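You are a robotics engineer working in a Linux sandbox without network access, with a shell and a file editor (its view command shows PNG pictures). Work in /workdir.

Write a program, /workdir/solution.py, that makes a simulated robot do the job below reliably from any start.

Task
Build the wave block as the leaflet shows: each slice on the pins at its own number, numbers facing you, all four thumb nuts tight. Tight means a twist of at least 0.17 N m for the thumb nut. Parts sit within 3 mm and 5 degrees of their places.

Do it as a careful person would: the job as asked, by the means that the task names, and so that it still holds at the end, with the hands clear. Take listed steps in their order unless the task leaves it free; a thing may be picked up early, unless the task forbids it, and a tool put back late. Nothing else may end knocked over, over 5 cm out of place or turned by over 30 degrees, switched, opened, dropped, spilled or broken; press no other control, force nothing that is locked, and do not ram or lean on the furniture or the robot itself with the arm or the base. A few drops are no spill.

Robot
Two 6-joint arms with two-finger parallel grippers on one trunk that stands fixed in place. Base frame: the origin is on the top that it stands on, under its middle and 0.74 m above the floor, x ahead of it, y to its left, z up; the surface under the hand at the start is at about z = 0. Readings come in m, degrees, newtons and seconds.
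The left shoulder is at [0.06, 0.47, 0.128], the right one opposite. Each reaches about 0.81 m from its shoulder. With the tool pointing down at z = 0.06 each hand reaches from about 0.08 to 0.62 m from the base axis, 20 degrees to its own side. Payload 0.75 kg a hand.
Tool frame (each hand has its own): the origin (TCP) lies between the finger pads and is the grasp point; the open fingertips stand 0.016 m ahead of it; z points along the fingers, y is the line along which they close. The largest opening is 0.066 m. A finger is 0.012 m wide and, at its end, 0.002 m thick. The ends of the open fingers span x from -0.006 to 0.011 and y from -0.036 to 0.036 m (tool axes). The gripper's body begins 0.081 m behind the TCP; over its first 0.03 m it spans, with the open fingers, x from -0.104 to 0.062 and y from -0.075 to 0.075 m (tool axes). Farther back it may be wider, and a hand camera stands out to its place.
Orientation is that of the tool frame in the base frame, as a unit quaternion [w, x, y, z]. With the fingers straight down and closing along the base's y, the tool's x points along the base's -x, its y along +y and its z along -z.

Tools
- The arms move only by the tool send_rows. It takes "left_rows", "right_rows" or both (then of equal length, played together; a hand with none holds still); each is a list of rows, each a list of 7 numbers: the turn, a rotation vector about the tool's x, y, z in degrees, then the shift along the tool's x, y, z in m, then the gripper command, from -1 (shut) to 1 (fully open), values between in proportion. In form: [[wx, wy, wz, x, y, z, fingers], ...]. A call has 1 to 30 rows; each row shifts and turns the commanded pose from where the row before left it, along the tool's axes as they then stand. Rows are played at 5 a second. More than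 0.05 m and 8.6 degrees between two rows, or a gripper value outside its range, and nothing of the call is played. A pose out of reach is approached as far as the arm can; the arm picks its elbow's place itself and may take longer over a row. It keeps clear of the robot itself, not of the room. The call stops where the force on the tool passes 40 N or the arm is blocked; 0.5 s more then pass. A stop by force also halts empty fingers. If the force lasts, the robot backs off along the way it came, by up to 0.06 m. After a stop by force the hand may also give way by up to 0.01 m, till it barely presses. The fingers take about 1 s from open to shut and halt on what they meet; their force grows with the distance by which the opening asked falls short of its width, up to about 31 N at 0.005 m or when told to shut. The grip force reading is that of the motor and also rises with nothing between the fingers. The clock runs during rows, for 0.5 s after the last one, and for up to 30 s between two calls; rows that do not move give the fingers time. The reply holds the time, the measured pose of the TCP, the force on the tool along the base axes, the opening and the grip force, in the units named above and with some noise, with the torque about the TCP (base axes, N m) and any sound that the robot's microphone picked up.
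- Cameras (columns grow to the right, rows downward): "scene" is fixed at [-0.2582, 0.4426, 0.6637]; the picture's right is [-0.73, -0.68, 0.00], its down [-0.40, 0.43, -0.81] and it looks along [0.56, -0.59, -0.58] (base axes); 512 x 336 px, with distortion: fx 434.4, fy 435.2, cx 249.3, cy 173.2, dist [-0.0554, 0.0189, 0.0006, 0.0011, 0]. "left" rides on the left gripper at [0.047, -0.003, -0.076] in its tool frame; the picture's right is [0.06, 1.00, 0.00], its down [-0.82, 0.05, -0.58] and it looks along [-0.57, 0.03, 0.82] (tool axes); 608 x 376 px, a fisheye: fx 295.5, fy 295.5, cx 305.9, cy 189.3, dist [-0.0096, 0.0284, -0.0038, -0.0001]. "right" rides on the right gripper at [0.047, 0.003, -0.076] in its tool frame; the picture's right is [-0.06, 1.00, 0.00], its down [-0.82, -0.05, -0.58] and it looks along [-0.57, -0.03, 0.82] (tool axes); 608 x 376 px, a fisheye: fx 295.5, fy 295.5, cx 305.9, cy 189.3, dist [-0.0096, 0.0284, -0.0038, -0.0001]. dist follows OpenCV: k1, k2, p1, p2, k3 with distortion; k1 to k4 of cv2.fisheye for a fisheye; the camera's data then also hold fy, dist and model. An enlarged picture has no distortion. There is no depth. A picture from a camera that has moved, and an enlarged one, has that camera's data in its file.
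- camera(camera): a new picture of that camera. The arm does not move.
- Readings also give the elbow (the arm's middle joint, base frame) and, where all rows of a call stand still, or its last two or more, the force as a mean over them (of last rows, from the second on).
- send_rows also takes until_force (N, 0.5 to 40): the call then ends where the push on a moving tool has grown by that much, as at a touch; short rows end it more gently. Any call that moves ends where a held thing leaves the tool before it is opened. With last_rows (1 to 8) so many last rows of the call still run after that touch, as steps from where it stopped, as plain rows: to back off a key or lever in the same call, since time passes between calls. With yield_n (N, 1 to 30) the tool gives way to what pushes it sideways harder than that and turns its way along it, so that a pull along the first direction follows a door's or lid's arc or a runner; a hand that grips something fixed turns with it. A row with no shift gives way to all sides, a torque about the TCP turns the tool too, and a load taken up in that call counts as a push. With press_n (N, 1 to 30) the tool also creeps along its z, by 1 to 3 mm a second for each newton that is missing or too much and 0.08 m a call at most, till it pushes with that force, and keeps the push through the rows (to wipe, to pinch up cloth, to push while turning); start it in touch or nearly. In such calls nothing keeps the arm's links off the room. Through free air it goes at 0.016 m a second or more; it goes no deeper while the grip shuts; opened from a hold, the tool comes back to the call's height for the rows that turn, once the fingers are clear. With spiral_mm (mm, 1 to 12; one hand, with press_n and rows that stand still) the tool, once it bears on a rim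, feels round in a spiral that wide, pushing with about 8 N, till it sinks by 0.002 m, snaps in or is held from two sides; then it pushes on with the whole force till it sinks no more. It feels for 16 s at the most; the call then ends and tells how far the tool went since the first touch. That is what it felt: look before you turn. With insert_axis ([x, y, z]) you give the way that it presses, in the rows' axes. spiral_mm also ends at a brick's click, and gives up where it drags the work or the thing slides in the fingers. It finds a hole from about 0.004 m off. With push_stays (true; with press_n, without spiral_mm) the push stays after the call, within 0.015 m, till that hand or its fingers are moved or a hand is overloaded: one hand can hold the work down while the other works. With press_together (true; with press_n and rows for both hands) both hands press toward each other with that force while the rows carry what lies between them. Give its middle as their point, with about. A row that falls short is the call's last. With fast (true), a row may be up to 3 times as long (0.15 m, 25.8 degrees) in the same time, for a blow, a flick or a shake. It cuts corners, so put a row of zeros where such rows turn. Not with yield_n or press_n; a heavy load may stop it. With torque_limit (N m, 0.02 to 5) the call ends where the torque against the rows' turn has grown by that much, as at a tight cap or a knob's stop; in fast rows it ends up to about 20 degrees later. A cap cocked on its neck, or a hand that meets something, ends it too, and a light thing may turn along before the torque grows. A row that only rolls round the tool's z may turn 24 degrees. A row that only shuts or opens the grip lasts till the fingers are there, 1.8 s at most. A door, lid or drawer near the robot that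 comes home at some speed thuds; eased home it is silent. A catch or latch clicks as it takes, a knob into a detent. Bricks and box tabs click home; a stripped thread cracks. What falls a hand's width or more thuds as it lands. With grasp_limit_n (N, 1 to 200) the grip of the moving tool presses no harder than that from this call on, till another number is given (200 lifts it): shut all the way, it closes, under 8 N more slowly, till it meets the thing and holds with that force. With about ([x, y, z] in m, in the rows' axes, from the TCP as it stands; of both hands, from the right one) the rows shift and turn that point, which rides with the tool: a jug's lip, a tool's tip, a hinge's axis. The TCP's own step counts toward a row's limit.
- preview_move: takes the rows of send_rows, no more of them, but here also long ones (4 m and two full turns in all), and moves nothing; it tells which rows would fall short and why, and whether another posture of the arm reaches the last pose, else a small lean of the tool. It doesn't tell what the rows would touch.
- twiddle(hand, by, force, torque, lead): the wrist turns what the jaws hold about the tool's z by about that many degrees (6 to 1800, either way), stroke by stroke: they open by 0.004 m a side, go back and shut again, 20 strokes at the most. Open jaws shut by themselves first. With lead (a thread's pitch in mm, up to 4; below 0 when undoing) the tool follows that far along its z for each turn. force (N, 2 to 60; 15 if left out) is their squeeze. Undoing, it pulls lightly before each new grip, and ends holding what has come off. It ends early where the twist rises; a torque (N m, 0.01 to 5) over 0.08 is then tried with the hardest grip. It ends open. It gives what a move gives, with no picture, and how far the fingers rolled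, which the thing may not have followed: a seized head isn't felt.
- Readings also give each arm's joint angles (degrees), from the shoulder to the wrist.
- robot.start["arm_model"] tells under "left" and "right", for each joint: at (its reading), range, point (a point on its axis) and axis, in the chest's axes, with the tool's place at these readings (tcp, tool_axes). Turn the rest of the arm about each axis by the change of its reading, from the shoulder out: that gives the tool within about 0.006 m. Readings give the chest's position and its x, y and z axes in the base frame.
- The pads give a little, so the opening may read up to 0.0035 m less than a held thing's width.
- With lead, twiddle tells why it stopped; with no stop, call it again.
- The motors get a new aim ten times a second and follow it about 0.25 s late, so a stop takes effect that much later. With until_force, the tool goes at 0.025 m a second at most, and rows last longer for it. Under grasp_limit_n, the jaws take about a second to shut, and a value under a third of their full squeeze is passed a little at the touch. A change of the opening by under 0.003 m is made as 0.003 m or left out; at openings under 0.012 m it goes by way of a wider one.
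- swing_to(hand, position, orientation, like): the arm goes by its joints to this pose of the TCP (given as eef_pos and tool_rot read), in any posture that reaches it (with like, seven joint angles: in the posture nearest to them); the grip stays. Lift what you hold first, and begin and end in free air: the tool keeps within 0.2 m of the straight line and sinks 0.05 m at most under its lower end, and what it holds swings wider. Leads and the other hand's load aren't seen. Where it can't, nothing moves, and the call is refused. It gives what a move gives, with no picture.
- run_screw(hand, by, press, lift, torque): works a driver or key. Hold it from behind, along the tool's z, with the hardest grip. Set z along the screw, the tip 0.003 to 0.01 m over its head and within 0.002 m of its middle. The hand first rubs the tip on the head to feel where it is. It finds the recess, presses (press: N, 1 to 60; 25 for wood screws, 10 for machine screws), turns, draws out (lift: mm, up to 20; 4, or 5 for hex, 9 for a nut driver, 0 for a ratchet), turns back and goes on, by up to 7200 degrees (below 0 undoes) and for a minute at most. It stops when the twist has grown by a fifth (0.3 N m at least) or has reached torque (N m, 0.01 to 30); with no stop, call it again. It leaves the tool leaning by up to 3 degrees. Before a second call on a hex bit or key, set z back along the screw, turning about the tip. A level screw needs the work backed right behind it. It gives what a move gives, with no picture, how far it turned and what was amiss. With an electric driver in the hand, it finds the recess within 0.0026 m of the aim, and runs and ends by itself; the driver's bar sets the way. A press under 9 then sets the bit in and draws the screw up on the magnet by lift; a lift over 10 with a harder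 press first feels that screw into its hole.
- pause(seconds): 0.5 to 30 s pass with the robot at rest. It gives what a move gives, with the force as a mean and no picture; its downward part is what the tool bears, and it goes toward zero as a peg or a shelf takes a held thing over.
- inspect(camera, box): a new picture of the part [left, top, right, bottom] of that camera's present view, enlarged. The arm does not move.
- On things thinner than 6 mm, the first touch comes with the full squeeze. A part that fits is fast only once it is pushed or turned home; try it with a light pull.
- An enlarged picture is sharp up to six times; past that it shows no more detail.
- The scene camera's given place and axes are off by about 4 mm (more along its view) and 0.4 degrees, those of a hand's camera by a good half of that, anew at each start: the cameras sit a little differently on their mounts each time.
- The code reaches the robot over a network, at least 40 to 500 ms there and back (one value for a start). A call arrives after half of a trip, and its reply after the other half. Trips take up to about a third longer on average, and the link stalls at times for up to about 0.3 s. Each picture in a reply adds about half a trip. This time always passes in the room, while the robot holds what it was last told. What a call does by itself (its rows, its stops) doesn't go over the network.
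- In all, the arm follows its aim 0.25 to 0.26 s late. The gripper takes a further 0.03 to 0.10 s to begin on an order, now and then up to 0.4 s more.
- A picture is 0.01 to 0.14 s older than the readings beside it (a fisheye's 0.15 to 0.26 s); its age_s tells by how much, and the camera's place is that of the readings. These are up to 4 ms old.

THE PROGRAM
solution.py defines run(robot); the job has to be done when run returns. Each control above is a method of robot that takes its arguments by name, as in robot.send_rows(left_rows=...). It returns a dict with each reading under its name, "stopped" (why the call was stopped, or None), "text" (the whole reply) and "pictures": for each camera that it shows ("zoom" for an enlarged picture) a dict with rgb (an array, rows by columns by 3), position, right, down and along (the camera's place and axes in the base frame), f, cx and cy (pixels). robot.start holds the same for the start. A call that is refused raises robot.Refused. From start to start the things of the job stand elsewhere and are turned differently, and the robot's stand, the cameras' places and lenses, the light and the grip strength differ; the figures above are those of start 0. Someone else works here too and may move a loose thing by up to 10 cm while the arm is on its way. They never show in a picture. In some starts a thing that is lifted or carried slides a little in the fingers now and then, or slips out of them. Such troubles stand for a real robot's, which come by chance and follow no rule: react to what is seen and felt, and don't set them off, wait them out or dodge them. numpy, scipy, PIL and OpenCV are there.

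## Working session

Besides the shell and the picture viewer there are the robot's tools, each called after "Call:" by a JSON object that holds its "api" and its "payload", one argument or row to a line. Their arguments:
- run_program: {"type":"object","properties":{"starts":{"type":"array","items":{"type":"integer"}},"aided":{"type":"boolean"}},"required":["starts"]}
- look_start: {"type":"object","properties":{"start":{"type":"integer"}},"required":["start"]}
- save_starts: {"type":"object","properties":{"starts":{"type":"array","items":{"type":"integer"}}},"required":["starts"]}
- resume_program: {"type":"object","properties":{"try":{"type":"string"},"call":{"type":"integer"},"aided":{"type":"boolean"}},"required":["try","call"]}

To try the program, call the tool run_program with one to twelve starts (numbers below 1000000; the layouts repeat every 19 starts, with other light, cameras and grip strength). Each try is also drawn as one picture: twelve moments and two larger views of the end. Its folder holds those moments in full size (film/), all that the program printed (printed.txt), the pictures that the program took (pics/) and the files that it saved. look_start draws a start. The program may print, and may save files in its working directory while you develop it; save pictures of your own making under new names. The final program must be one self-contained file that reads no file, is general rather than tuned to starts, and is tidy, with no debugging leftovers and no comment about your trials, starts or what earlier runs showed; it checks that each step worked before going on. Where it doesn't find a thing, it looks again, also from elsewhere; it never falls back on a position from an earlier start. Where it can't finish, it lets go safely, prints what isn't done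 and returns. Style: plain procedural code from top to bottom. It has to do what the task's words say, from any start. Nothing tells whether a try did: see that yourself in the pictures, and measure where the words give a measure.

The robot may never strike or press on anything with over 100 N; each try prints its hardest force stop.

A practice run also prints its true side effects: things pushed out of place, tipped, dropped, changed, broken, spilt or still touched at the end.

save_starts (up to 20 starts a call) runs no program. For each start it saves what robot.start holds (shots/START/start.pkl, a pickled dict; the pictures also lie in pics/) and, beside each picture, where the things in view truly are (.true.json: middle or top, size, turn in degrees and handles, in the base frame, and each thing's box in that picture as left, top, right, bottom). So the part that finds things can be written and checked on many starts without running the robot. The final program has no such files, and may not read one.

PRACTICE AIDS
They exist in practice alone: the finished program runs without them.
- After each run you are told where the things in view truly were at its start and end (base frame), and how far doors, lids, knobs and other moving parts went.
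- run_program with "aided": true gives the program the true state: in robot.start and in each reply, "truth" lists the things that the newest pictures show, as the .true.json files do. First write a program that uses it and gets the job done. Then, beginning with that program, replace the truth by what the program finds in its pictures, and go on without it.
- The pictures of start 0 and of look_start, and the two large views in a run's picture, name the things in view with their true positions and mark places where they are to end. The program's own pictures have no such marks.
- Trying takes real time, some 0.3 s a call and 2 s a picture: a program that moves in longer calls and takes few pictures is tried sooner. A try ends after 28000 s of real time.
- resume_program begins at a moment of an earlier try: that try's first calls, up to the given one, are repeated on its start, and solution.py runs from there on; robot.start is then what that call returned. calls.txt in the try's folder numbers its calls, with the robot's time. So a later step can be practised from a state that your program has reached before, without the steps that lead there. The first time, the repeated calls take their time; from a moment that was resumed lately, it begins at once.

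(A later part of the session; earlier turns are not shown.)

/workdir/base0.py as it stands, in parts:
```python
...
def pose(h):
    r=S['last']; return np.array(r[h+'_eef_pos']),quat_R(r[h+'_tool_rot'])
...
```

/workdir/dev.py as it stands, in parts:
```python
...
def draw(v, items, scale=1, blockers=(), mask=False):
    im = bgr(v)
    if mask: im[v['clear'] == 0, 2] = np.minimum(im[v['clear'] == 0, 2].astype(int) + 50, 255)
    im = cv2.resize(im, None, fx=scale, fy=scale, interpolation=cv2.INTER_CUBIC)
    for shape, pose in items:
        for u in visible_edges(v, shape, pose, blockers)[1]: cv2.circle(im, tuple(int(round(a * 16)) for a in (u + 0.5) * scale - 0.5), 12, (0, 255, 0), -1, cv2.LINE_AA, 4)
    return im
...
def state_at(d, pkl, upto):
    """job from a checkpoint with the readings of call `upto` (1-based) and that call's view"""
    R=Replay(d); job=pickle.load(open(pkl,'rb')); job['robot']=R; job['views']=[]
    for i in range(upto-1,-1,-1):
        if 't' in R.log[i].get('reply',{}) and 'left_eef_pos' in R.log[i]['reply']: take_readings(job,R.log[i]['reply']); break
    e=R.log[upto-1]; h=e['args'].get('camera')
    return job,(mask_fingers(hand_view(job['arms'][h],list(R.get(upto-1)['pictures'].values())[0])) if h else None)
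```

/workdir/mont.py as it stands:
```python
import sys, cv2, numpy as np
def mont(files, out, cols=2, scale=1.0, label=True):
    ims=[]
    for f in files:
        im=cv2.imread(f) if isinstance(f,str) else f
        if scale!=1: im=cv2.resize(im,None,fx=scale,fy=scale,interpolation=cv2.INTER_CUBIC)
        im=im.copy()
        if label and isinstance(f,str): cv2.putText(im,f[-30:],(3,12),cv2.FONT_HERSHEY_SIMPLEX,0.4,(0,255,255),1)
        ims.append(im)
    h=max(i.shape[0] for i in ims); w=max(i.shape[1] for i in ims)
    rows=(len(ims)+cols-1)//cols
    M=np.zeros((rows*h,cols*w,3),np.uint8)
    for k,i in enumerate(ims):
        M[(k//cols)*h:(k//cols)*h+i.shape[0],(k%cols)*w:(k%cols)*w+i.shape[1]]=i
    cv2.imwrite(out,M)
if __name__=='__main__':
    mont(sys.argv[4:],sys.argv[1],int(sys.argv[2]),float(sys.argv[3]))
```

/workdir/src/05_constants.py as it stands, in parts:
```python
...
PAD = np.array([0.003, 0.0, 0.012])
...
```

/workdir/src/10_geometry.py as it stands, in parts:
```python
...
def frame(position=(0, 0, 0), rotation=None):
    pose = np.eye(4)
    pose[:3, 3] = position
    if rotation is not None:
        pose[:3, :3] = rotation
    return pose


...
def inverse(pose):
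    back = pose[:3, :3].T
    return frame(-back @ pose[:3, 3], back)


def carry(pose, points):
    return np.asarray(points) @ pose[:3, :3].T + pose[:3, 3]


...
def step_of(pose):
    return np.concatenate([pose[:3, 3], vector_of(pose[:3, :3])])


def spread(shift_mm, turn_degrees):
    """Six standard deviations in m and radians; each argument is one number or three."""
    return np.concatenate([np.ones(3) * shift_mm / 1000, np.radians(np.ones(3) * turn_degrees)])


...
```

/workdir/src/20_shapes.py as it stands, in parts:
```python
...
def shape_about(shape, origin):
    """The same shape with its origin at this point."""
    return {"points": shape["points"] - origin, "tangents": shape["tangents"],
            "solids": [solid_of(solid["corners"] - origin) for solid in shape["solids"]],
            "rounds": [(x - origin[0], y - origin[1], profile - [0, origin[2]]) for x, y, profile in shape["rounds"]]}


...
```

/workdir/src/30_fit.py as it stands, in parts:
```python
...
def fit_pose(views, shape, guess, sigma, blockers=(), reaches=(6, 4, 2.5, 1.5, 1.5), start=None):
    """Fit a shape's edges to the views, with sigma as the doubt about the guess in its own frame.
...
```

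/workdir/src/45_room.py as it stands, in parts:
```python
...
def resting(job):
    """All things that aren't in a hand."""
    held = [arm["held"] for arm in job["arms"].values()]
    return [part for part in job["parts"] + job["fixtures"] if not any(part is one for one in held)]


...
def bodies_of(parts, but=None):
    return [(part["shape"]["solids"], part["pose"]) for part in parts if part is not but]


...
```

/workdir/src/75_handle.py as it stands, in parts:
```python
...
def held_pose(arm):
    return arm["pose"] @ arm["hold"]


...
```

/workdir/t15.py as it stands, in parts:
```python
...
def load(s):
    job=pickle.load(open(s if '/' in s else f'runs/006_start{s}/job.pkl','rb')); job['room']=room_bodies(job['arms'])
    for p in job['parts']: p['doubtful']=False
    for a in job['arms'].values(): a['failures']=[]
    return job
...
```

```bash
cd /workdir; cat t33.py t34.py t41.py t15.py t40.py; python3 - <<'E'
import pickle
L=pickle.load(open('runs/019_start98/log.pkl','rb'))
s=L['start']
print(s.keys())
print(s['arm_model']['right'])
E
```

```text
exec(open('dev.py').read())
L=pickle.load(open(sys.argv[1]+'/log.pkl','rb')); a,b=int(sys.argv[2]),int(sys.argv[3]); h=sys.argv[4]
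for i in range(a-1,b):
    e=L['log'][i]; r=e.get('reply',{})
    if 'left_eef_pos' in r and h+'_rows' in e['args']:
        rows=np.array(e['args'][h+'_rows']); s=rows.sum(0)
        print(i+1,r['t'],len(rows),'cmd',s[:3].round(1),(s[3:6]*1000).round(1),'g%.2f'%rows[-1,6],{k:v for k,v in e['args'].items() if 'rows' not in k and 'axis' not in k},'->',np.array(r[h+'_eef_pos'])*1000,np.array(r[h+'_wrist_force']),np.array(r[h+'_torque']),'%.1f'%(r[h+'_finger_gap']*1000),r[h+'_grasp_force'], (r['stopped'] or '')[:30])
    else: print(i+1,e['call'])
exec(open('dev.py').read())
L=pickle.load(open(sys.argv[1]+'/log.pkl','rb'))
for i in map(int,sys.argv[3:]):
    r=L['log'][i-1]['reply']; h=sys.argv[2]; print(i, r[h+'_joint angles'], r[h+'_tool_rot'], [k for k in r if k not in ('pictures',) and not k.startswith(('left','right'))]); print(repr(r['text']))
exec(open('dev.py').read())
R=Replay(sys.argv[1]); fs=[R.log[int(i)-1]['file'] for i in sys.argv[4:]]; mont(fs,'v/m.png',int(sys.argv[2]),float(sys.argv[3]))
exec(open('dev.py').read())
def load(s):
    job=pickle.load(open(s if '/' in s else f'runs/006_start{s}/job.pkl','rb')); job['room']=room_bodies(job['arms'])
    for p in job['parts']: p['doubtful']=False
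    for a in job['arms'].values(): a['failures']=[]
    return job
if __name__=='__main__':
  for s in sys.argv[1:]:
    job=load(s); print('== start',s); moves=0
    for k in KIT:
      for i in range(KIT[k]):
        if not parts_for(job,k,i): continue
        t=time.time()
        for it in range(5):
            pl=plan_next(job,k,i); moves+=1
            if pl is None: print('NO PLAN'); break
            p=pl['part']
            if pl['way']=='seat':
                h=list(pl['grasps'])[0]; a=job['arms'][h]
                if k=='nut': c,tool,st=plan_strokes(job,a,pl['goal'],bodies_of(resting(job),p)); print('      stroke',st,joints_for(a,tool))
                break
            p['pose']=pl['goal']
        p=pl['part'] if pl else parts_for(job,k,i)[0]; p['pose']=goals_of(job,k,i)[0]; p['place']=seat_of(k,i)
        if time.time()-t>5: print('    time',round(time.time()-t,1))
    print('moves',moves)
exec(open('dev.py').read())
ECHO=False
def note(*a): pass
for f in sys.argv[1:]:
    job=pickle.load(open(f,'rb')); job['room']=room_bodies(job['arms']); print('==',f)
    for a in job['arms'].values(): a['failures']=[]; a['held']=None
    cnt={}
    for p in job['parts']:
        p['doubtful']=False
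        if p['kind']!='nut':
            i=(p['number']-1) if p['number'] else cnt.setdefault(p['kind'],-1)+1; cnt[p['kind']]=i
            p['place']=seat_of(p['kind'],i); p['pose']=job['plate']@p['place']
    for i in range(4):
        if not parts_for(job,'nut',i): continue
        t=time.time()
        for it in range(4):
            pl=plan_next(job,'nut',i)
            if pl is None: print('NO PLAN',[p['pose'][:2,3] for p in parts_for(job,'nut',i)]); break
            p=pl['part']; h,g=list(pl['grasps'].items())[0]; a=job['arms'][h]; tool=p['pose']@g['pose']
            a['gap']=opening_for(g,pl['slack']); a['grip']=grip_for(a['gap']+0.02); lo=lookout(job,a,tool); a['grip']=grip_for(a['gap'])
            r=None
            if lo is not None: a['pose']=lo; r=find_route(job,a,tool)
            print('  nut',i,p['pose'][:2,3],pl['way'],h,'lean',g['lean'],'lookout',lo is not None and (lo-tool)[:3,3]*1000,'route',r and [len(x) for x in r],joints_for(a,tool).round(0),round(time.time()-t,1))
            if pl['way']=='seat': break
            p['pose']=pl['goal']
        p=pl['part'] if pl else parts_for(job,'nut',i)[0]; p['pose']=goals_of(job,'nut',i)[0]; p['place']=seat_of('nut',i)
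dict_keys(['stopped', 'text', 't', 'left_eef_pos', 'left_tool_rot', 'left_wrist_force', 'left_torque', 'left_finger_gap', 'left_grasp_force', 'left_joint angles', 'left_elbow', 'right_eef_pos', 'right_tool_rot', 'right_wrist_force', 'right_torque', 'right_finger_gap', 'right_grasp_force', 'right_joint angles', 'right_elbow', 'chest position', 'chest axes', 'pictures', 'arm_model'])
{'at': [25.03, -22.49, 0.0, 100.39, 0.09, 102.37, 24.93], 'range': [[-175.0, 175.0], [-104.0, 70.0], [0.0, 0.0], [2.0, 178.0], [-175.0, 175.0], [-105.0, 126.0], [-175.0, 175.0]], 'point': [[0.06, -0.47, -0.048], [0.06, -0.47, 0.0], [0.06, -0.47, 0.0], [0.0059, -0.4953, 0.3], [0.1831, -0.4125, 0.3419], [0.2717, -0.3712, 0.3628], [0.2712, -0.3712, 0.2581]], 'axis': [[0.0, 0.0, 1.0], [-0.423, 0.9061, 0.0], [0.0, 0.0, 0.0], [-0.423, 0.9061, 0.0], [0.886, 0.4137, 0.2095], [-0.4233, 0.906, 0.0015], [-0.005, -0.0007, -1.0]], 'slides': [False, False, False, False, False, False, False], 'tcp': [0.2708, -0.3713, 0.1631], 'tool_axes': [[-1.0, -0.0012, 0.0042], [-0.0012, 1.0, -0.0007], [-0.0042, -0.0007, -1.0]]}
```

```bash
cd /workdir; awk '/checkpoint spacer1/{f=1} f' runs/019_start108/notes.txt | grep -v "settle\|twist\|stroke\|back " | cut -c1-200 | head -150
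```

```text
[395] checkpoint spacer1
[395] plan a bar [ 0.37 -0.16] cost 5.93 seat [ 0.24 -0.15] [('left', -12, 14), ('right', 0, 14)]
[397]   refit a bar [ 1.62 -3.35 -0.79] 0.37 0.90 126 126
[399]   refit a bar [-1.11  1.42  0.06] -0.08 0.91 127 127
[403]   refit a bar [ 0.26 -0.1   0.03] -0.01 0.82 125 125
[406]   refit a bar [-0.36 -0.05  0.24] 0.01 0.84 78 80
[407] gripped a bar left 13.90 14.00 [-0.52  0.31 -2.23 -0.27 -0.28  0.05]
[407] gripped a bar right 13.90 14.00 [ 0.36 -1.64 -1.88  0.28  0.15 -0.04]
[409]   hold [ 0.26 -0.23 -0.34 -1.1   0.17 -0.09] 0.74 119 [0 0 0]
[409]   plate [ 0.33  0.14  0.24  0.03  0.1  -0.27] 0.62 524
[410]   hold [ 0.03 -0.06 -0.11 -0.68 -0.05 -0.11] 0.87 76 [0 0 0]
[410]   plate [ 0.81 -0.45  0.12  0.29 -0.27  0.04] 0.63 427
[411]   off [ -7.11  -1.66 -28.98   0.19  -0.09  -0.37] [ -0.99   0.52 -29.61  -0.31  -0.17  -0.22]
[412]   off [ -6.27  -0.34 -27.     0.05  -0.26  -0.1 ] [ -1.59   0.06 -26.1   -0.13   0.01  -0.05]
[413]   enter [-4.83 -0.3  -1.9   2.  ] [-1.33 -3.4  -0.2  22.4 ]
[414] stopped: stopped in row 3 (right hand): it sank and bears again, or is held from two sides; the commanded pose is now the measured one
[414]   spiral 818.80 tool went since the first touch: [-0.0013, -0.0009, -0.0192] chest position
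[415]   down [3.06 1.4  2.5  3.9 ] [-1.17 -0.7  -2.5  12.3 ]
[416]   hold [ 0.01  0.84  1.01  0.66 -0.04  0.28] 0.65 100 [0 0 0]
[417]   hold [-0.   -0.04  0.15 -2.03 -0.23 -0.01] 0.72 75 [0 0 0]
[421]   plate [ 0.7   0.35 -0.19 -0.05 -0.08 -0.06] 0.66 773
[421]   seated a bar [ 0.37 -0.55  0.61  0.42  0.01  0.12] 0.73 109
[422]   plate [ 0.41 -0.32 -0.69  0.4   0.03 -0.04] 0.63 775
[422]   seated a bar [ 0.62  0.62  1.29  1.02 -0.24 -0.15] 0.76 117
[422] checkpoint bar0
[422] plan a bar [0.51 0.08] cost 11.78 table [0.38 0.  ] [('left', 12, 14)]
[426]   refit a bar [-0.93 -2.74 -0.9 ] 0.22 0.92 68 69
[432]   refit a bar [-1.17  0.01  0.01] -0.10 0.07 36 37
[432] NOT PICKED a bar True
[434]   again a bar 0.07 1 [ 1.19 -0.03  0.94]
[434] search_again [0.51 0.08] 1 [('a bar', [0.465, 0.052], 0.94)]
[434] checkpoint again
[434] plan a bar [0.47 0.05] cost 5.40 seat [ 0.3  -0.15] [('left', 0, 14), ('right', 0, 14)]
[436]   refit a bar [ 0.56  5.46 -0.19] 0.01 0.53 118 121
[438]   refit a bar [-0.95 -0.3   0.02] -0.12 0.50 125 127
[442]   refit a bar [ 0.08  5.52 -0.18] -0.04 0.57 79 80
[446]   refit a bar [-0.41  0.22  0.25] 0.02 0.45 77 79
[449] gripped a bar left 13.30 14.00 [-0.46  0.14  0.44  0.31 -0.09  0.09]
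[449] gripped a bar right 0.00 14.00 [-0.53  0.51  0.63 -0.3  -0.11  0.08]
[450] NOT PICKED a bar True
[453]   again a bar 0.66 1 [ 1.37 -0.02 -0.38]
[453] search_again [0.46 0.06] 1 []
[453] checkpoint again
[453] plan a bar [0.47 0.06] cost 6.85 seat [ 0.3  -0.15] [('left', -12, 14), ('right', -12, 14)]
[455]   refit a bar [ 0.17  4.59 -0.4 ] 0.02 0.51 126 126
[457]   refit a bar [-0.59 -0.04 -0.07] -0.17 0.52 126 127
[460]   refit a bar [ 0.14  4.21 -0.5 ] -0.03 0.50 125 125
[463]   refit a bar [ 0.02  0.42 -0.17] -0.04 0.52 125 125
[466] gripped a bar left 13.30 14.00 [ 0.07  0.39  0.51  0.17 -0.07  0.28]
[466] gripped a bar right 0.00 14.00 [ 0.28  0.49 -0.27 -0.19  0.06  0.12]
[467] NOT PICKED a bar True
[470]   again a bar 0.75 1 [ 0.18 -0.    0.02]
[470] search_again [0.47 0.06] 1 []
[470] checkpoint again
[470] plan a bar [0.47 0.06] cost 10.11 seat [ 0.3  -0.15] [('left', -25, 14), ('right', -25, 14)]
[472]   refit a bar [ 0.22  5.35 -0.25] -0.07 0.52 126 126
[474]   refit a bar [-0.12  0.05 -0.14] -0.26 0.50 125 126
[478]   refit a bar [ 0.07  0.06 -0.38] -0.05 0.51 123 121
[481]   refit a bar [ 0.18 -1.03  0.37] -0.02 0.56 121 120
[483] gripped a bar left 13.30 14.00 [ 0.5   0.25 -0.66 -0.12 -0.02 -0.24]
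[483] gripped a bar right 0.00 14.00 [ 1.29  0.18  0.67 -0.2   0.16  0.13]
[484] NOT PICKED a bar True
[487]   again a bar 0.85 1 [-0.37  0.   -0.53]
[487] search_again [0.47 0.07] 1 []
[487] checkpoint again
[487] plan a bar [0.47 0.07] cost 10.60 table [0.38 0.  ] [('left', -12, 14)]
[489]   refit a bar [ 0.24 -0.   -0.5 ] -0.06 0.49 65 67
[492]   refit a bar [-0.02  0.   -0.17] 0.00 0.48 65 65
[493] gripped a bar left 13.30 14.00 [-0.55  0.86 -0.79 -0.08  0.25 -0.17]
[495]   hold [ 0.07  6.04 -3.07  6.27  0.04 -0.44] 0.53 57 [0.01 0.01 7.  ]
[497] put a bar [-0.25 -0.6  -1.58] [ 1.8 -1.9  2.9]
[498] plan a bar [ 0.38 -0.  ] cost 5.32 seat [ 0.3  -0.15] [('left', 0, 14), ('right', 0, 14)]
[500]   refit a bar [-1.65  4.74 -0.5 ] 0.52 0.55 125 126
[502]   refit a bar [-0.82 -0.11 -0.15] -0.11 0.59 102 121
[507]   refit a bar [-0.94  3.69 -0.38] 0.02 0.59 80 80
[512]   refit a bar [-0.13  0.29 -0.01] -0.01 0.48 79 80
[515] gripped a bar left 13.30 14.00 [-0.01  0.32 -0.04 -0.08  0.07  0.01]
[515] gripped a bar right 0.00 14.00 [ 0.5   0.06  0.2  -0.06  0.2   0.17]
[516] NOT PICKED a bar True
[519]   again a bar 0.48 1 [ 0.84  0.31 -0.06]
[519] search_again [0.38 0.  ] 1 [('a bar', [0.367, 0.033], 0.63)]
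[519] checkpoint again
[519] plan a bar [0.37 0.03] cost 6.12 seat [ 0.3  -0.15] [('left', 0, 14), ('right', -12, 14)]
[521]   refit a bar [ 0.66 -1.3  -0.43] 0.01 0.69 118 127
[523]   refit a bar [-1.31  1.96 -0.27] -0.25 0.62 126 127
[527]   refit a bar [-0.31  0.27 -0.21] -0.02 0.62 79 80
[530]   refit a bar [-0.21  0.27  0.57] 0.06 0.64 125 125
[532] gripped a bar left 13.30 14.00 [ 0.04  0.12  0.33 -0.    0.01  0.02]
[532] gripped a bar right 13.30 14.00 [-0.72 -1.24 -2.07 -0.05 -0.14 -0.28]
[534]   hold [-0.   -5.52 -0.07  0.56 -0.   -0.59] 0.65 64 [-0.01  0.    0.  ]
[534]   plate [0.13 0.69 1.34 0.19 0.12 0.08] 0.63 381
[535]   hold [-0.35  3.05 -0.9   1.36 -0.05 -0.63] 0.64 114 [0 0 0]
[535]   plate [ 1.07 -0.35  0.75 -0.34 -0.31  0.04] 0.59 451
[536]   off [ -4.06  -2.72 -27.99  -0.01  -0.36   0.09] [-12.29   1.43 -29.77  -0.01  -1.04   0.16]
[537]   off [ -4.46  -2.79 -26.79  -0.16  -0.85   0.34] [-10.97   1.49 -25.55  -0.11  -0.79  -0.06]
[538]   enter [ -1.75  -0.5  -10.3    0.6 ] [-3.59  0.2  14.2   3.5 ]
[539]   spiral 1091.40 tool went since the first touch: [0.0082, -0.0024, -0.0006] chest position:
[541]   hold [ 0.35 -0.16  0.06 -1.72  0.    0.43] 0.60 60 [0 0 0]
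[541]   plate [ 0.06  0.53 -0.23  0.45 -0.    0.12] 0.62 421
[542]   hold [ 0.14 -1.36  0.24  1.46 -0.03 -0.97] 0.62 117 [0 0 0]
[542]   plate [ 1.14 -0.33  0.16 -0.13 -0.21 -0.05] 0.61 371
[543]   off [ -4.44  -1.88 -23.37   0.17  -0.42   0.03] [ -8.83   0.64 -31.41   0.02  -0.81   0.28]
[544]   off [ -3.94  -2.05 -23.07   0.09  -0.34   0.19] [ -8.63   0.09 -27.5    0.02  -0.81   0.28]
[545]   enter [ -0.18   7.7  -24.9    6.  ] [-3.71  0.4  15.5   4.2 ]
[546]   spiral 1113.50 tool went since the first touch: [0.008, 0.0027, 0.0] chest position: [0.0,
[546] FAILED a bar [(0.0133, [0.309, 0.006, 0.074]), (0.0054, [0.3, -0.3, 0.068])]
[546] checkpoint failed
[550] LOST a bar [ 0.3  -0.15  0.04] [0, 0] 0
[560]   again a bar 0.00 0 [0. 0. 0.]
[560] search_again [ 0.3  -0.15] 4 []
[560] checkpoint again
[560] plan a nut [ 0.14 -0.05] cost 0.43 seat [0.24 0.  ] [('left', 0, 24)]
[562] NOT PICKED a nut False
[562] plan a nut [ 0.14 -0.05] cost 0.48 seat [0.24 0.  ] [('left', 0, 24)]
[564]   refit a nut [ 0.06 -0.35 -0.13] 0.30 0.70 80 80
[567]   refit a nut [-0.11 -0.25 -0.05] 0.16 0.73 80 80
[569] gripped a nut left 22.80 24.00 [-0.09  0.17 -0.58 -0.02  0.06 -0.05]
[576]   hold [ 0.35  0.21 -0.6  -0.57 -0.05 -0.  ] 0.78 61 [0 0 0]
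[576]   plate [ 0.45  0.04  0.78 -0.08  0.19  0.09] 0.65 363
[577]   off [  0.55  -0.05 -14.89  -0.05   0.03   0.02]
[578]   off [  0.42  -0.71 -12.9    0.06   0.04   0.02]
[579]   enter [-3.73  0.1  -0.2  11.  ]
[581]   pulled 0.09 [ 0.64 -0.03 -0.48] [ 0.62 -0.14  4.4 ] [  3.1  -8.5 -18.8] 0.02
[581] checkpoint threaded
[621] stopped: stopped in row 6 (left hand): the torque grew by the amount asked; the commanded pose is now the measured one
[633]   plate [ 0.26  0.41 -0.16  0.12  0.04  0.03] 0.66 442
[633]   seated a nut [-0.18 -0.21  0.11  0.5  -0.39  0.1 ] 0.66 80
[633] checkpoint tightened
[633] checkpoint nut0
[633] plan a nut [ 0.2  -0.42] cost 6.75 table [ 0.14 -0.02] [('right', 25, 24)]
[636]   refit a nut [0. 0. 0.] 0.00 0.00 0 82
[636]   refit a nut [-0.69 -0.76  0.18] 0.01 0.88 72 71
[639]   refit a nut [-0.34  0.4   0.24] 0.01 0.89 64 64
[640] gripped a nut right 21.80 24.00 [ 0.04  0.15 -1.03  0.08  0.06  0.38]
[642]   hold [-0.54 -0.39 -0.25 -0.07  0.62  0.  ] 0.93 47 [0 0 0]
[644] put a nut [-0.13  1.21 -0.44] [1.4 3.  7.8]
[645] plan a nut [ 0.2  -0.31] cost 3.43 seat [ 0.3 -0.3] [('right', 0, 24)]
[647]   refit a nut [-0.19 -0.18 -0.09] 0.88 0.62 81 81
[650]   refit a nut [-0.06 -0.13 -0.22] 0.13 0.73 79 79
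[651] gripped a nut right 22.80 24.00 [-1.86  0.94 -1.48 -0.16 -0.01 -0.14]
[654]   hold [ 0.26  0.1  -0.69 -0.01 -1.01  0.  ] 0.79 62 [0 0 0]
[654]   plate [ 0.95 -0.64  0.78 -0.01 -0.23 -0.03] 0.71 123
[655]   off [ -0.06   1.1  -14.27  -0.34  -0.04  -0.02]
[656]   off [  0.05   0.32 -11.24  -0.09  -0.01  -0.12]
[657]   enter [-3.54 -2.1  -3.6  13.6 ]
[659]   pulled 2.24 [-0.49 -0.06 -0.87] [-0.91 -0.73  4.19] [  4.4  -0.5 -13.9] 0.02
[660]   hold [ 2.73 -0.04 -0.61 -0.11 -0.82  0.  ] 0.81 60 [0 0 0]
[660] checkpoint threaded
[758] stopped: stopped in row 4 (right hand): the torque grew by the amount asked; the commanded pose is now the measured one
[770]   plate [ 0.66  0.9  -0.66  1.16 -0.21 -0.31] 0.52 745
```

View /workdir/runs/019_start108/film.png

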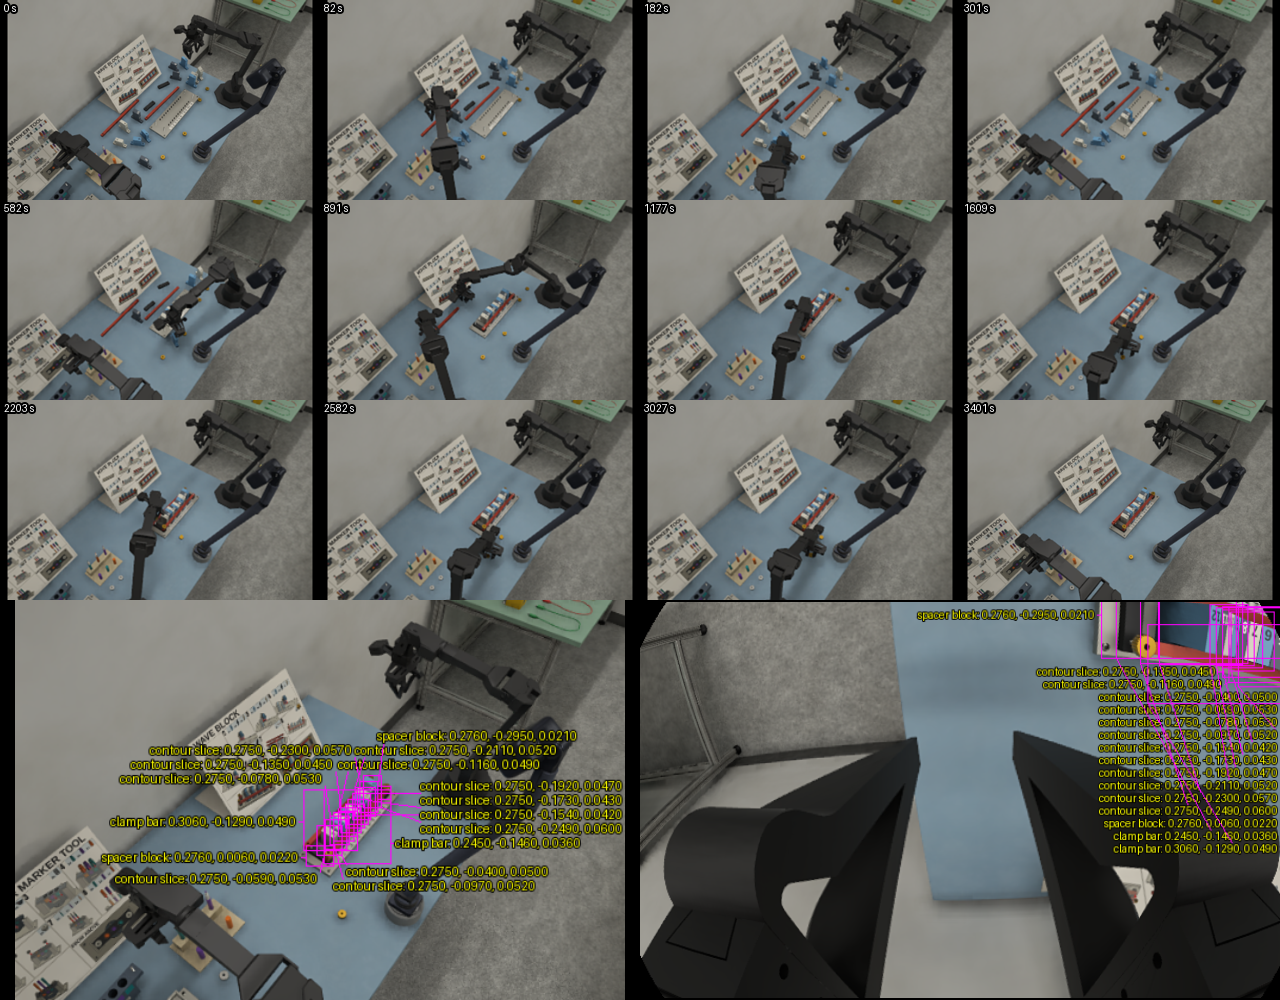

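```bash
cd /workdir; awk '/^\[436\] plan/{f=1} f' runs/019_start111/notes.txt | grep -v "settle\|twist\|stroke\|back " | cut -c1-200 | head -60
```

```text
[436] plan a bar [ 0.36 -0.  ] cost 11.31 seat [ 0.25 -0.15] [('left', -25, 14), ('right', -12, 14)]
[438]   refit a bar [-0.39  3.56  0.45] -0.08 0.68 127 127
[440]   refit a bar [-0.34 -2.32 -1.16] -0.09 0.78 127 127
[443]   refit a bar [ 0.39 -2.26 -0.08] -0.01 0.58 122 122
[446]   refit a bar [-0.74  2.61  0.35] -0.01 0.64 125 125
[449] gripped a bar left 13.60 14.00 [ 0.2   0.36 -0.04 -0.11  0.09  0.19]
[449] gripped a bar right 13.70 14.00 [-1.05  1.16 -0.32 -0.12 -0.03 -0.16]
[451]   hold [ 0.19 -2.4  -0.13 -0.98 -0.06  0.02] 0.60 117 [0 0 0]
[451]   plate [ 1.06 -0.15 -0.4  -0.51  0.27 -0.04] 0.60 429
[452]   hold [ 0.12  2.46 -0.74  0.13  0.03  0.15] 0.62 115 [0 0 0]
[452]   plate [-0.08 -1.57  0.    0.01 -0.11  0.23] 0.43 511
[453]   off [-15.36   0.31 -28.63  -0.04  -0.32  -0.07] [ -9.32   0.61 -31.04   0.08  -0.42   0.22]
[454]   off [-13.02  -0.29 -24.61  -0.14  -0.45  -0.29] [ -8.88  -0.06 -25.87   0.13  -0.5    0.03]
[455]   enter [-0.97 -0.9  -4.7  13.4 ] [-1.84 -1.4   4.8  18.  ]
[456]   spiral 841.10 tool went since the first touch: [-0.0029, -0.001, -0.0004] chest position:
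[457]   spiral 858.00 tool went since the first touch: [-0.0038, 0.0013, -0.0006] chest position:
[459]   hold [-0.07  0.63  0.23 -0.95 -0.02  1.73] 0.60 117 [0 0 0]
[459]   plate [ 1.12 -0.14 -0.6  -0.45  0.34 -0.08] 0.57 485
[460]   hold [ 0.02  0.35  1.46 -0.74  0.03  1.12] 0.62 115 [0 0 0]
[460]   plate [-0.37 -2.06 -0.8   0.17  0.   -0.1 ] 0.55 558
[461]   off [-12.49  -1.55 -27.32  -0.    -0.09   0.03] [ -9.46   0.53 -29.99   0.2   -0.24  -0.03]
[462]   off [-11.29  -2.04 -23.54   0.18  -0.17  -0.06] [ -8.21   0.36 -26.5    0.25  -0.48  -0.21]
[463]   enter [-1.16  0.   -9.5  14.1 ] [-0.41 -4.7  11.   24.4 ]
[464]   spiral 875.00 tool went since the first touch: [-0.0074, -0.0039, -0.0002] chest position
[465]   spiral 891.90 tool went since the first touch: [-0.0035, 0.0046, -0.0006] chest position:
[466] FAILED a bar [(0.0139, [0.234, 0.008, 0.087]), (0.0139, [0.237, -0.297, 0.086])]
[466] checkpoint failed
[469]   hold [-0.03 -8.45  0.67 -3.54  0.02  2.4 ] 0.80 114 [-0.01  0.    0.  ]
[470]   hold [-0.02  1.13  1.47  1.23 -0.01  1.55] 0.68 113 [0 0 0]
[472] put a bar [-1.95  4.17  0.83] [  3.1 -17.    1.4]
[473] plan a bar [0.36 0.01] cost 12.25 table [ 0.14 -0.08] [('left', 0, 14)]
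[476]   refit a bar [ 2.89  0.36 -0.09] 0.77 0.75 69 69
[481]   refit a bar [ 0.45 -0.27  0.17] -0.02 0.72 66 66
[482] gripped a bar left 13.40 14.00 [-1.04  2.46 -3.89 -0.2  -0.25 -0.12]
[484]   hold [ 0.26 -4.84 -0.45 -1.77  0.03  0.53] 0.78 57 [0 0 0]
[486] put a bar [ 0.72 -1.16  0.51] [ 0.1 -2.3  0.2]
[487] plan a bar [ 0.14 -0.08] cost 7.07 seat [ 0.25 -0.15] [('left', -12, 14), ('right', 0, 14)]
[490]   refit a bar [-0.26 -2.57 -0.36] -0.17 0.68 126 126
[492]   refit a bar [-1.96  0.29 -0.88] -0.28 0.69 98 100
[495]   refit a bar [ 0.13 -1.63 -0.65] 0.01 0.63 126 126
[501]   refit a bar [-0.18 -2.03 -1.15] -0.01 0.61 77 78
[503] gripped a bar left 13.70 14.00 [-0.12 -0.96 -0.8   0.2  -0.04  0.16]
[503] gripped a bar right 13.70 14.00 [-0.13  0.06 -0.62 -0.31  0.01 -0.17]
[505]   hold [ 0.19  1.53 -1.23 -1.04 -0.16 -0.54] 0.62 122 [0 0 0]
[505]   plate [ 0.81  0.5   0.26 -0.28  0.27 -0.04] 0.59 523
[506]   hold [ 0.28 -5.07  0.07 -1.29 -0.27 -0.34] 0.83 75 [0 0 0]
[506]   plate [ 1.15 -1.94 -0.16  0.13 -0.06 -0.1 ] 0.55 408
[507]   off [ -4.29   1.61 -29.38   0.11   0.23   0.26] [  3.63   0.3  -30.1   -0.05   0.28   0.34]
[508]   off [ -2.15   1.41 -25.78  -0.07   0.74  -0.08] [  2.28  -1.16 -26.93   0.27   0.43   0.16]
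[509]   enter [-1.8  0.2  9.3 16.6] [ -0.82  -1.5  -10.2   22.9 ]
[510] stopped: stopped in row 3 (left hand): it sank and bears again, or is held from two sides; the commanded pose is now the measured one
[510]   spiral 985.00 tool went since the first touch: [-0.0026, 0.0044, -0.0234] chest position:
[511]   down [-2.52  2.2  -2.3   6.4 ] [ 0.67 -1.3  -4.    6.  ]
[512]   hold [-0.01 -7.49  1.78  3.43  0.08  0.03] 0.69 95 [-0.01  0.    7.  ]
[513]   hold [-0.23 -0.58  1.16 -1.27  0.21  0.04] 0.74 73 [0 0 0]
[517]   plate [ 1.02  0.73 -0.35 -0.19  0.19 -0.07] 0.58 795
[517]   seated a bar [ 0.14  0.05  0.83  0.34 -0.44  0.41] 0.70 110
[518]   plate [ 0.58 -1.1  -0.87  0.29  0.   -0.22] 0.56 785
[518]   seated a bar [ 0.1   0.16 -0.33  0.1  -0.22  0.21] 0.65 113
[518] checkpoint bar0
```

```bash
cd /workdir; grep "found\|missing\|plan \|LOST\|FAILED\|NOT PICKED\|search_again\|stopped\|no route\|again" runs/019_start97/notes.txt | cut -c1-170 | head -90
```

```text
[56] found {'slice': 11, 'spacer': 2, 'bar': 2, 'nut': 4}
[56] missing {'slice': 1, 'spacer': 0, 'bar': 0, 'nut': 0} [[ 0.26  0.36]
[64]   again slice 2 0.88 3 [ 0.71 -1.5   0.37]
[64] search_again [0.26 0.36] 4 [('slice 7', [0.392, 0.257], 0.64)]
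[64] checkpoint again
[64] plan slice 1 [ 0.33 -0.44] cost 0.55 seat [ 0.28 -0.04] [('right', -12, 44)]
[85] plan slice 2 [0.27 0.24] cost 7.21 table [ 0.16 -0.06] [('left', -12, 44)]
[98] plan slice 2 [ 0.16 -0.06] cost 2.86 seat [ 0.28 -0.06] [('right', -12, 44)]
[116] plan slice 3 [ 0.47 -0.47] cost 3.24 seat [ 0.28 -0.08] [('right', -12, 44)]
[136] plan slice 4 [0.51 0.15] cost 7.48 table [ 0.14 -0.08] [('left', -12, 44)]
[148] plan slice 4 [ 0.14 -0.08] cost 2.95 seat [ 0.28 -0.1 ] [('right', -12, 44)]
[167] plan slice 5 [ 0.45 -0.35] cost 3.24 seat [ 0.28 -0.12] [('right', -12, 44)]
[185] plan slice 6 [0.23 0.1 ] cost 2.84 seat [ 0.28 -0.14] [('right', -12, 44)]
[202] plan slice 7 [0.39 0.26] cost 10.26 table [0.2 0.1] [('left', 25, 44)]
[207] stopped: stopped in row 4 (left hand): the force on the tool passed its limit at 56 N (the readings are from after the stop); the commanded pose is now the mea
[207] NOT PICKED slice 7 False
[207] plan slice 7 [0.39 0.26] cost 10.69 table [0.2 0.1] [('left', -40, 44)]
[210] NOT PICKED slice 7 True
[219]   again slice 7 0.52 4 [-0.09  0.52  1.62]
[219] search_again [0.39 0.26] 4 [('slice 7', [0.383, 0.258], 0.82)]
[219] checkpoint again
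[219] plan slice 7 [0.38 0.26] cost 11.78 table [0.2 0.1] [('left', 40, 44)]
[231] plan slice 7 [0.2 0.1] cost 2.90 seat [ 0.28 -0.15] [('right', -12, 44)]
[253] plan slice 8 [ 0.43 -0.43] cost 3.29 seat [ 0.28 -0.17] [('right', -12, 44)]
[272] plan slice 9 [0.26 0.17] cost 7.58 table [ 0.14 -0.08] [('left', -12, 44)]
[284] plan slice 9 [ 0.14 -0.08] cost 3.02 seat [ 0.28 -0.19] [('right', -12, 44)]
[306] plan slice 10 [ 0.25 -0.37] cost 3.33 seat [ 0.28 -0.21] [('right', -12, 44)]
[327] plan slice 11 [0.47 0.1 ] cost 7.45 table [ 0.14 -0.08] [('left', -12, 44)]
[343] plan slice 11 [ 0.14 -0.08] cost 3.05 seat [ 0.28 -0.23] [('right', -12, 44)]
[366] plan slice 12 [ 0.35 -0.35] cost 3.28 seat [ 0.28 -0.25] [('right', -12, 44)]
[384] plan a spacer [0.47 0.  ] cost 9.44 seat [0.28 0.01] [('left', -25, 22)]
[392] stopped: stopped in row 7 (left hand): the held thing left the tool; the commanded pose is now the measured one
[392] FAILED a spacer [(0.0, [0.471, 0.033, 0.164])]
[395] LOST a spacer [0.47 0.   0.14] [0] 0
[398]   again a spacer 0.42 1 [-1.3  -1.57 -0.08]
[398]   again a bar 0.93 1 [ 0.69 -0.42  0.79]
[398] search_again [0.47 0.  ] 1 []
[398] checkpoint again
[398] plan a spacer [ 0.47 -0.26] cost 10.02 seat [0.28 0.01] [('right', -25, 22)]
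[419] stopped: stopped in row 3 (right hand): it sank and bears again, or is held from two sides; the commanded pose is now the measured one
[424] plan a bar [ 0.37 -0.13] cost 5.43 seat [ 0.25 -0.14] [('left', 0, 14), ('right', -12, 14)]
[441] stopped: stopped in row 5 (right hand): the held thing left the tool; the commanded pose is now the measured one
[441] FAILED a bar [(0.0137, [0.353, 0.018, 0.086]), (0.0, [0.36, -0.284, 0.092])]
[445] LOST a bar [ 0.36 -0.13  0.07] [0, 0] 0
[453]   again a bar 0.83 3 [-2.98  0.42 -0.16]
[453]   again a bar 0.95 3 [-0.45 -0.1   0.02]
[453] search_again [ 0.36 -0.13] 3 [('a spacer', [0.47, 0.024], 0.91)]
[453] checkpoint again
[453] plan a bar [ 0.36 -0.13] cost 9.32 seat [ 0.25 -0.14] [('left', -12, 14), ('right', -25, 14)]
[476] FAILED a bar [(0.0137, [0.24, 0.001, 0.083]), (0.0137, [0.236, -0.301, 0.085])]
[483] plan a bar [ 0.35 -0.13] cost 11.33 table [0.18 0.  ] [('right', 0, 14)]
[497] plan a bar [0.18 0.  ] cost 5.04 seat [ 0.25 -0.14] [('left', 12, 14), ('right', 0, 14)]
[498] NOT PICKED a bar False
[498] plan a bar [0.18 0.  ] cost 9.33 table [0.18 0.02] [('right', 0, 14)]
[511] plan a bar [0.18 0.02] cost 5.15 seat [ 0.25 -0.14] [('left', 12, 14), ('right', 0, 14)]
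[512] NOT PICKED a bar False
[512] plan a bar [0.18 0.02] cost 9.44 seat [ 0.25 -0.14] [('left', -25, 14), ('right', 0, 14)]
[539] plan a bar [ 0.42 -0.13] cost 4.84 seat [ 0.31 -0.14] [('left', -12, 14), ('right', 0, 14)]
[568] plan a nut [ 0.12 -0.01] cost 6.11 table [ 0.14 -0.02] [('right', 25, 24)]
[583] plan a nut [0.14 0.06] cost 0.55 seat [0.25 0.01] [('right', 0, 24)]
[637] stopped: stopped in row 5 (right hand): the torque grew by the amount asked; the commanded pose is now the measured one
[653] plan a nut [ 0.21 -0.42] cost 7.49 table [0.14 0.06] [('right', 25, 24)]
[667] plan a nut [ 0.14 -0.36] cost 8.23 table [ 0.12 -0.12] [('right', 25, 24)]
[678] stopped: stopped in row 6 (right hand): the held thing left the tool; the commanded pose is now the measured one
[678] FAILED a nut [(0.0, [0.148, -0.357, 0.14])]
[681] LOST a nut [ 0.14 -0.36  0.12] [0] 0
[690]   again a nut 0.01 4 [-0.47 -0.49  0.  ]
[690] search_again [ 0.14 -0.36] 4 []
[690] checkpoint again
[690] plan a nut [ 0.14 -0.02] cost 1.41 seat [ 0.31 -0.29] [('right', 0, 24)]
[692] no route right [ 0.13 -0.02  0.08] [ 0.14 -0.02  0.02]
[692] NOT PICKED a nut False
[692] plan a nut [ 0.14 -0.02] cost 4.41 seat [ 0.31 -0.29] [('right', 0, 24)]
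[692] no route right [ 0.13 -0.02  0.08] [ 0.14 -0.02  0.06]
[692] NOT PICKED a nut False
[692] plan a nut [ 0.14 -0.02] cost 5.38 table [ 0.16 -0.02] [('left', 0, 24)]
[692] no route right [ 0.13 -0.02  0.08] [ 0.32 -0.47  0.27]
[693] NOT PICKED a nut False
[693] plan a nut [ 0.14 -0.02] cost 7.18 table [ 0.14 -0.08] [('right', 25, 24)]
[694] no route right [ 0.13 -0.02  0.07] [ 0.15 -0.    0.06]
[694] NOT PICKED a nut False
[694] plan a nut [ 0.14 -0.02] cost 7.23 table [ 0.14 -0.04] [('right', 25, 24)]
[694] no route right [ 0.13 -0.02  0.07] [ 0.15 -0.01  0.06]
[694] NOT PICKED a nut False
[694] plan a nut [ 0.14 -0.02] cost 7.41 seat [ 0.31 -0.29] [('right', 0, 24)]
[694] no route right [ 0.13 -0.02  0.07] [ 0.14 -0.02  0.06]
[694] NOT PICKED a nut False
[694] plan a nut [ 0.14 -0.02] cost 7.80 table [ 0.14 -0.04] [('right', -25, 24)]
[694] no route right [ 0.13 -0.02  0.07] [ 0.15 -0.03  0.06]
[694] NOT PICKED a nut False
```

```bash
cd /workdir; ls runs/019_start111/*.pkl | head -40 | xargs -n1 basename | tr '\n' ' '; cat > t42.py <<'E'
exec(open('dev.py').read())
d='runs/019_start111'; ims=[]
for call in (451,452,459,460):
    job,v=state_at(d,d+'/job_failed_466.pkl',call)
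    h=v['hand']; arm=job['arms'][h]; part=arm['held']; pose=held_pose(arm)
    bl=bodies_of(resting(job))
    out=[]
    for y in np.arange(-0.016,0.017,0.004):
        pads = carry(inverse(arm["hold"]), PAD)
        shape, closing = shape_about(arm["held"]["shape"], pads), np.abs(arm["hold"][1, :3])
        sigma = spread(3.0 - 1.5 * closing, 0.7 + 2.3 * closing)
        g=pose@frame(pads)@frame((0,y,0))
        f=fit_pose([v],shape,g,sigma,bl,(10, 8, 6, 4, 2.5, 1.5, 1.5))
        out.append((round(y*1000),round(float(step_of(inverse(pose@frame(pads))@f['pose'])[1]*1000),1),round(f['support'],2)))
    print(call,h,out)
    ims.append(draw(v,[(part['shape'],pose)],2,bl)[100:700,350:850])
cv2.imwrite('v/m.png',np.hstack(ims))
E
python3 t42.py
```

```text
job_again_1040.pkl job_again_527.pkl job_again_536.pkl job_again_545.pkl job_again_553.pkl job_again_562.pkl job_again_599.pkl job_again_608.pkl job_again_631.pkl job_again_657.pkl job_again_685.pkl job_bar0_518.pkl job_failed_1012.pkl job_failed_466.pkl job_failed_996.pkl job_nut0_758.pkl job_nut1_902.pkl job_nut2_982.pkl job_nut3_1166.pkl job_slice0_78.pkl job_slice10_344.pkl job_slice11_364.pkl job_slice1_112.pkl job_slice2_133.pkl job_slice3_166.pkl job_slice4_185.pkl job_slice5_204.pkl job_slice6_239.pkl job_slice7_260.pkl job_slice8_293.pkl job_slice9_312.pkl job_spacer0_385.pkl job_spacer1_404.pkl job_survey_56.pkl job_threaded_1059.pkl job_threaded_714.pkl job_threaded_798.pkl job_threaded_932.pkl job_tightened_1166.pkl job_tightened_1180.pkl 451 left [(-16, -16.3, 0.33), (-12, -12.5, 0.34), (-8, -6.9, 0.5), (-4, -6.7, 0.51), (0, 1.5, 0.35), (4, 2.9, 0.36), (8, 8.2, 0.38), (12, 11.3, 0.27), (16, 15.3, 0.28)]
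452 right [(-16, -16.2, 0.58), (-12, -9.8, 0.74), (-8, -9.6, 0.74), (-4, -0.4, 0.63), (0, -0.1, 0.63), (4, 6.1, 0.63), (8, 6.6, 0.63), (12, 10.9, 0.64), (16, 18.3, 0.63)]
459 left [(-16, -14.9, 0.66), (-12, -7.8, 0.81), (-8, -7.6, 0.81), (-4, -7.5, 0.81), (0, 0.0, 0.6), (4, 5.6, 0.6), (8, 6.0, 0.6), (12, 12.6, 0.55), (16, 15.0, 0.57)]
460 right [(-16, -16.7, 0.56), (-12, -9.5, 0.72), (-8, -9.4, 0.72), (-4, -8.5, 0.67), (0, -0.1, 0.62), (4, 6.0, 0.61), (8, 6.3, 0.61), (12, 11.2, 0.6), (16, 16.9, 0.6)]
```

View /workdir/v/m.png

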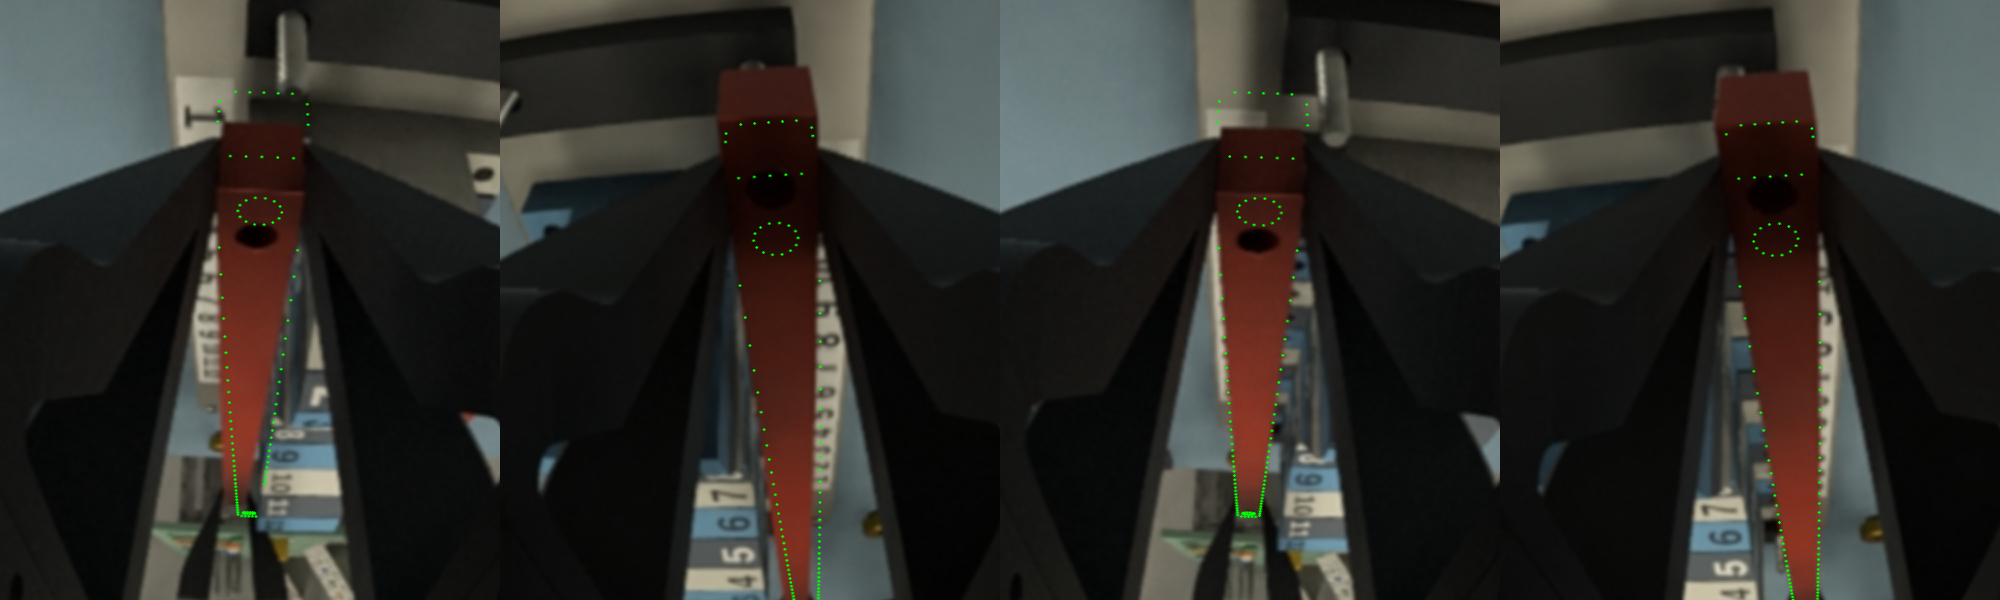

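```bash
cd /workdir; cat > t43.py <<'E'
import re,sys,glob,numpy as np
for d in sys.argv[1:]:
    last=None; n=0; ev=[]
    for l in open(d+'/notes.txt'):
        m=re.match(r'\[(\d+)\] gripped (slice \d+|a \w+) (\w+)',l)
        if m: last=m.groups(); n+=1; continue
        m=re.match(r'\[(\d+)\]   hold \[([^\]]*)\] ([\d.]+)',l)
        if m and last:
            v=np.array(m.group(2).split(),float)
            if 'bar' not in last[1] and (np.abs(v[:3]).max()>2.5 or np.abs(v[3:]).max()>4): ev.append((last[0],last[1],v.round(1).tolist(),m.group(3)))
            last=None
        if 'left the tool' in l: ev.append((l[:6],'DROP',last))
    print(d,n); [print('    ',e) for e in ev]
E
python3 t43.py runs/019_* runs/010_* runs/009_* runs/008_* 2>&1 | cut -c1-140
```

```text
runs/019_start102 24
     ('305', 'slice 11', [0.2, 0.0, -5.6, 0.1, -0.2, -0.3], '0.62')
runs/019_start103 29
runs/019_start105 28
     ('103', 'slice 3', [-0.1, -0.0, -5.4, 0.2, -0.4, -0.2], '0.73')
     ('290', 'slice 10', [-0.5, 0.1, -3.4, -0.2, 0.5, 0.2], '0.71')
runs/019_start107 27
     ('778', 'a nut', [0.2, 0.1, 0.7, 6.3, -3.0, 0.0], '0.67')
runs/019_start108 48
runs/019_start109 30
     ('123', 'slice 3', [-0.6, -0.2, -5.5, -0.1, 0.2, -0.4], '0.73')
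     ('256', 'slice 8', [0.8, -0.0, -7.0, 0.1, 0.2, -0.3], '0.75')
     ('359', 'slice 12', [-0.6, 0.1, -6.7, 0.0, 0.5, 0.0], '0.62')
     ('[522] ', 'DROP', ('521', 'a bar', 'right'))
runs/019_start110 27
runs/019_start111 44
runs/019_start112 26
runs/019_start96 30
runs/019_start97 33
     ('93', 'slice 2', [-0.9, -0.0, -4.6, 0.1, 0.5, 0.4], '0.72')
     ('191', 'slice 6', [0.6, 1.1, -6.6, -0.1, -0.3, 0.1], '0.74')
     ('373', 'slice 12', [-2.8, 0.9, -4.2, 0.1, -4.2, 0.1], '0.65')
     ('[392] ', 'DROP', ('391', 'a spacer', 'left'))
     ('[441] ', 'DROP', ('440', 'a bar', 'right'))
     ('[678] ', 'DROP', ('677', 'a nut', 'right'))
runs/019_start98 33
runs/010_start0 0
runs/010_start11 0
runs/010_start18 0
runs/010_start2 0
runs/010_start4 0
runs/010_start5 0
runs/010_start6 0
runs/010_start9 0
runs/009_start5 3
runs/008_start1 1
```

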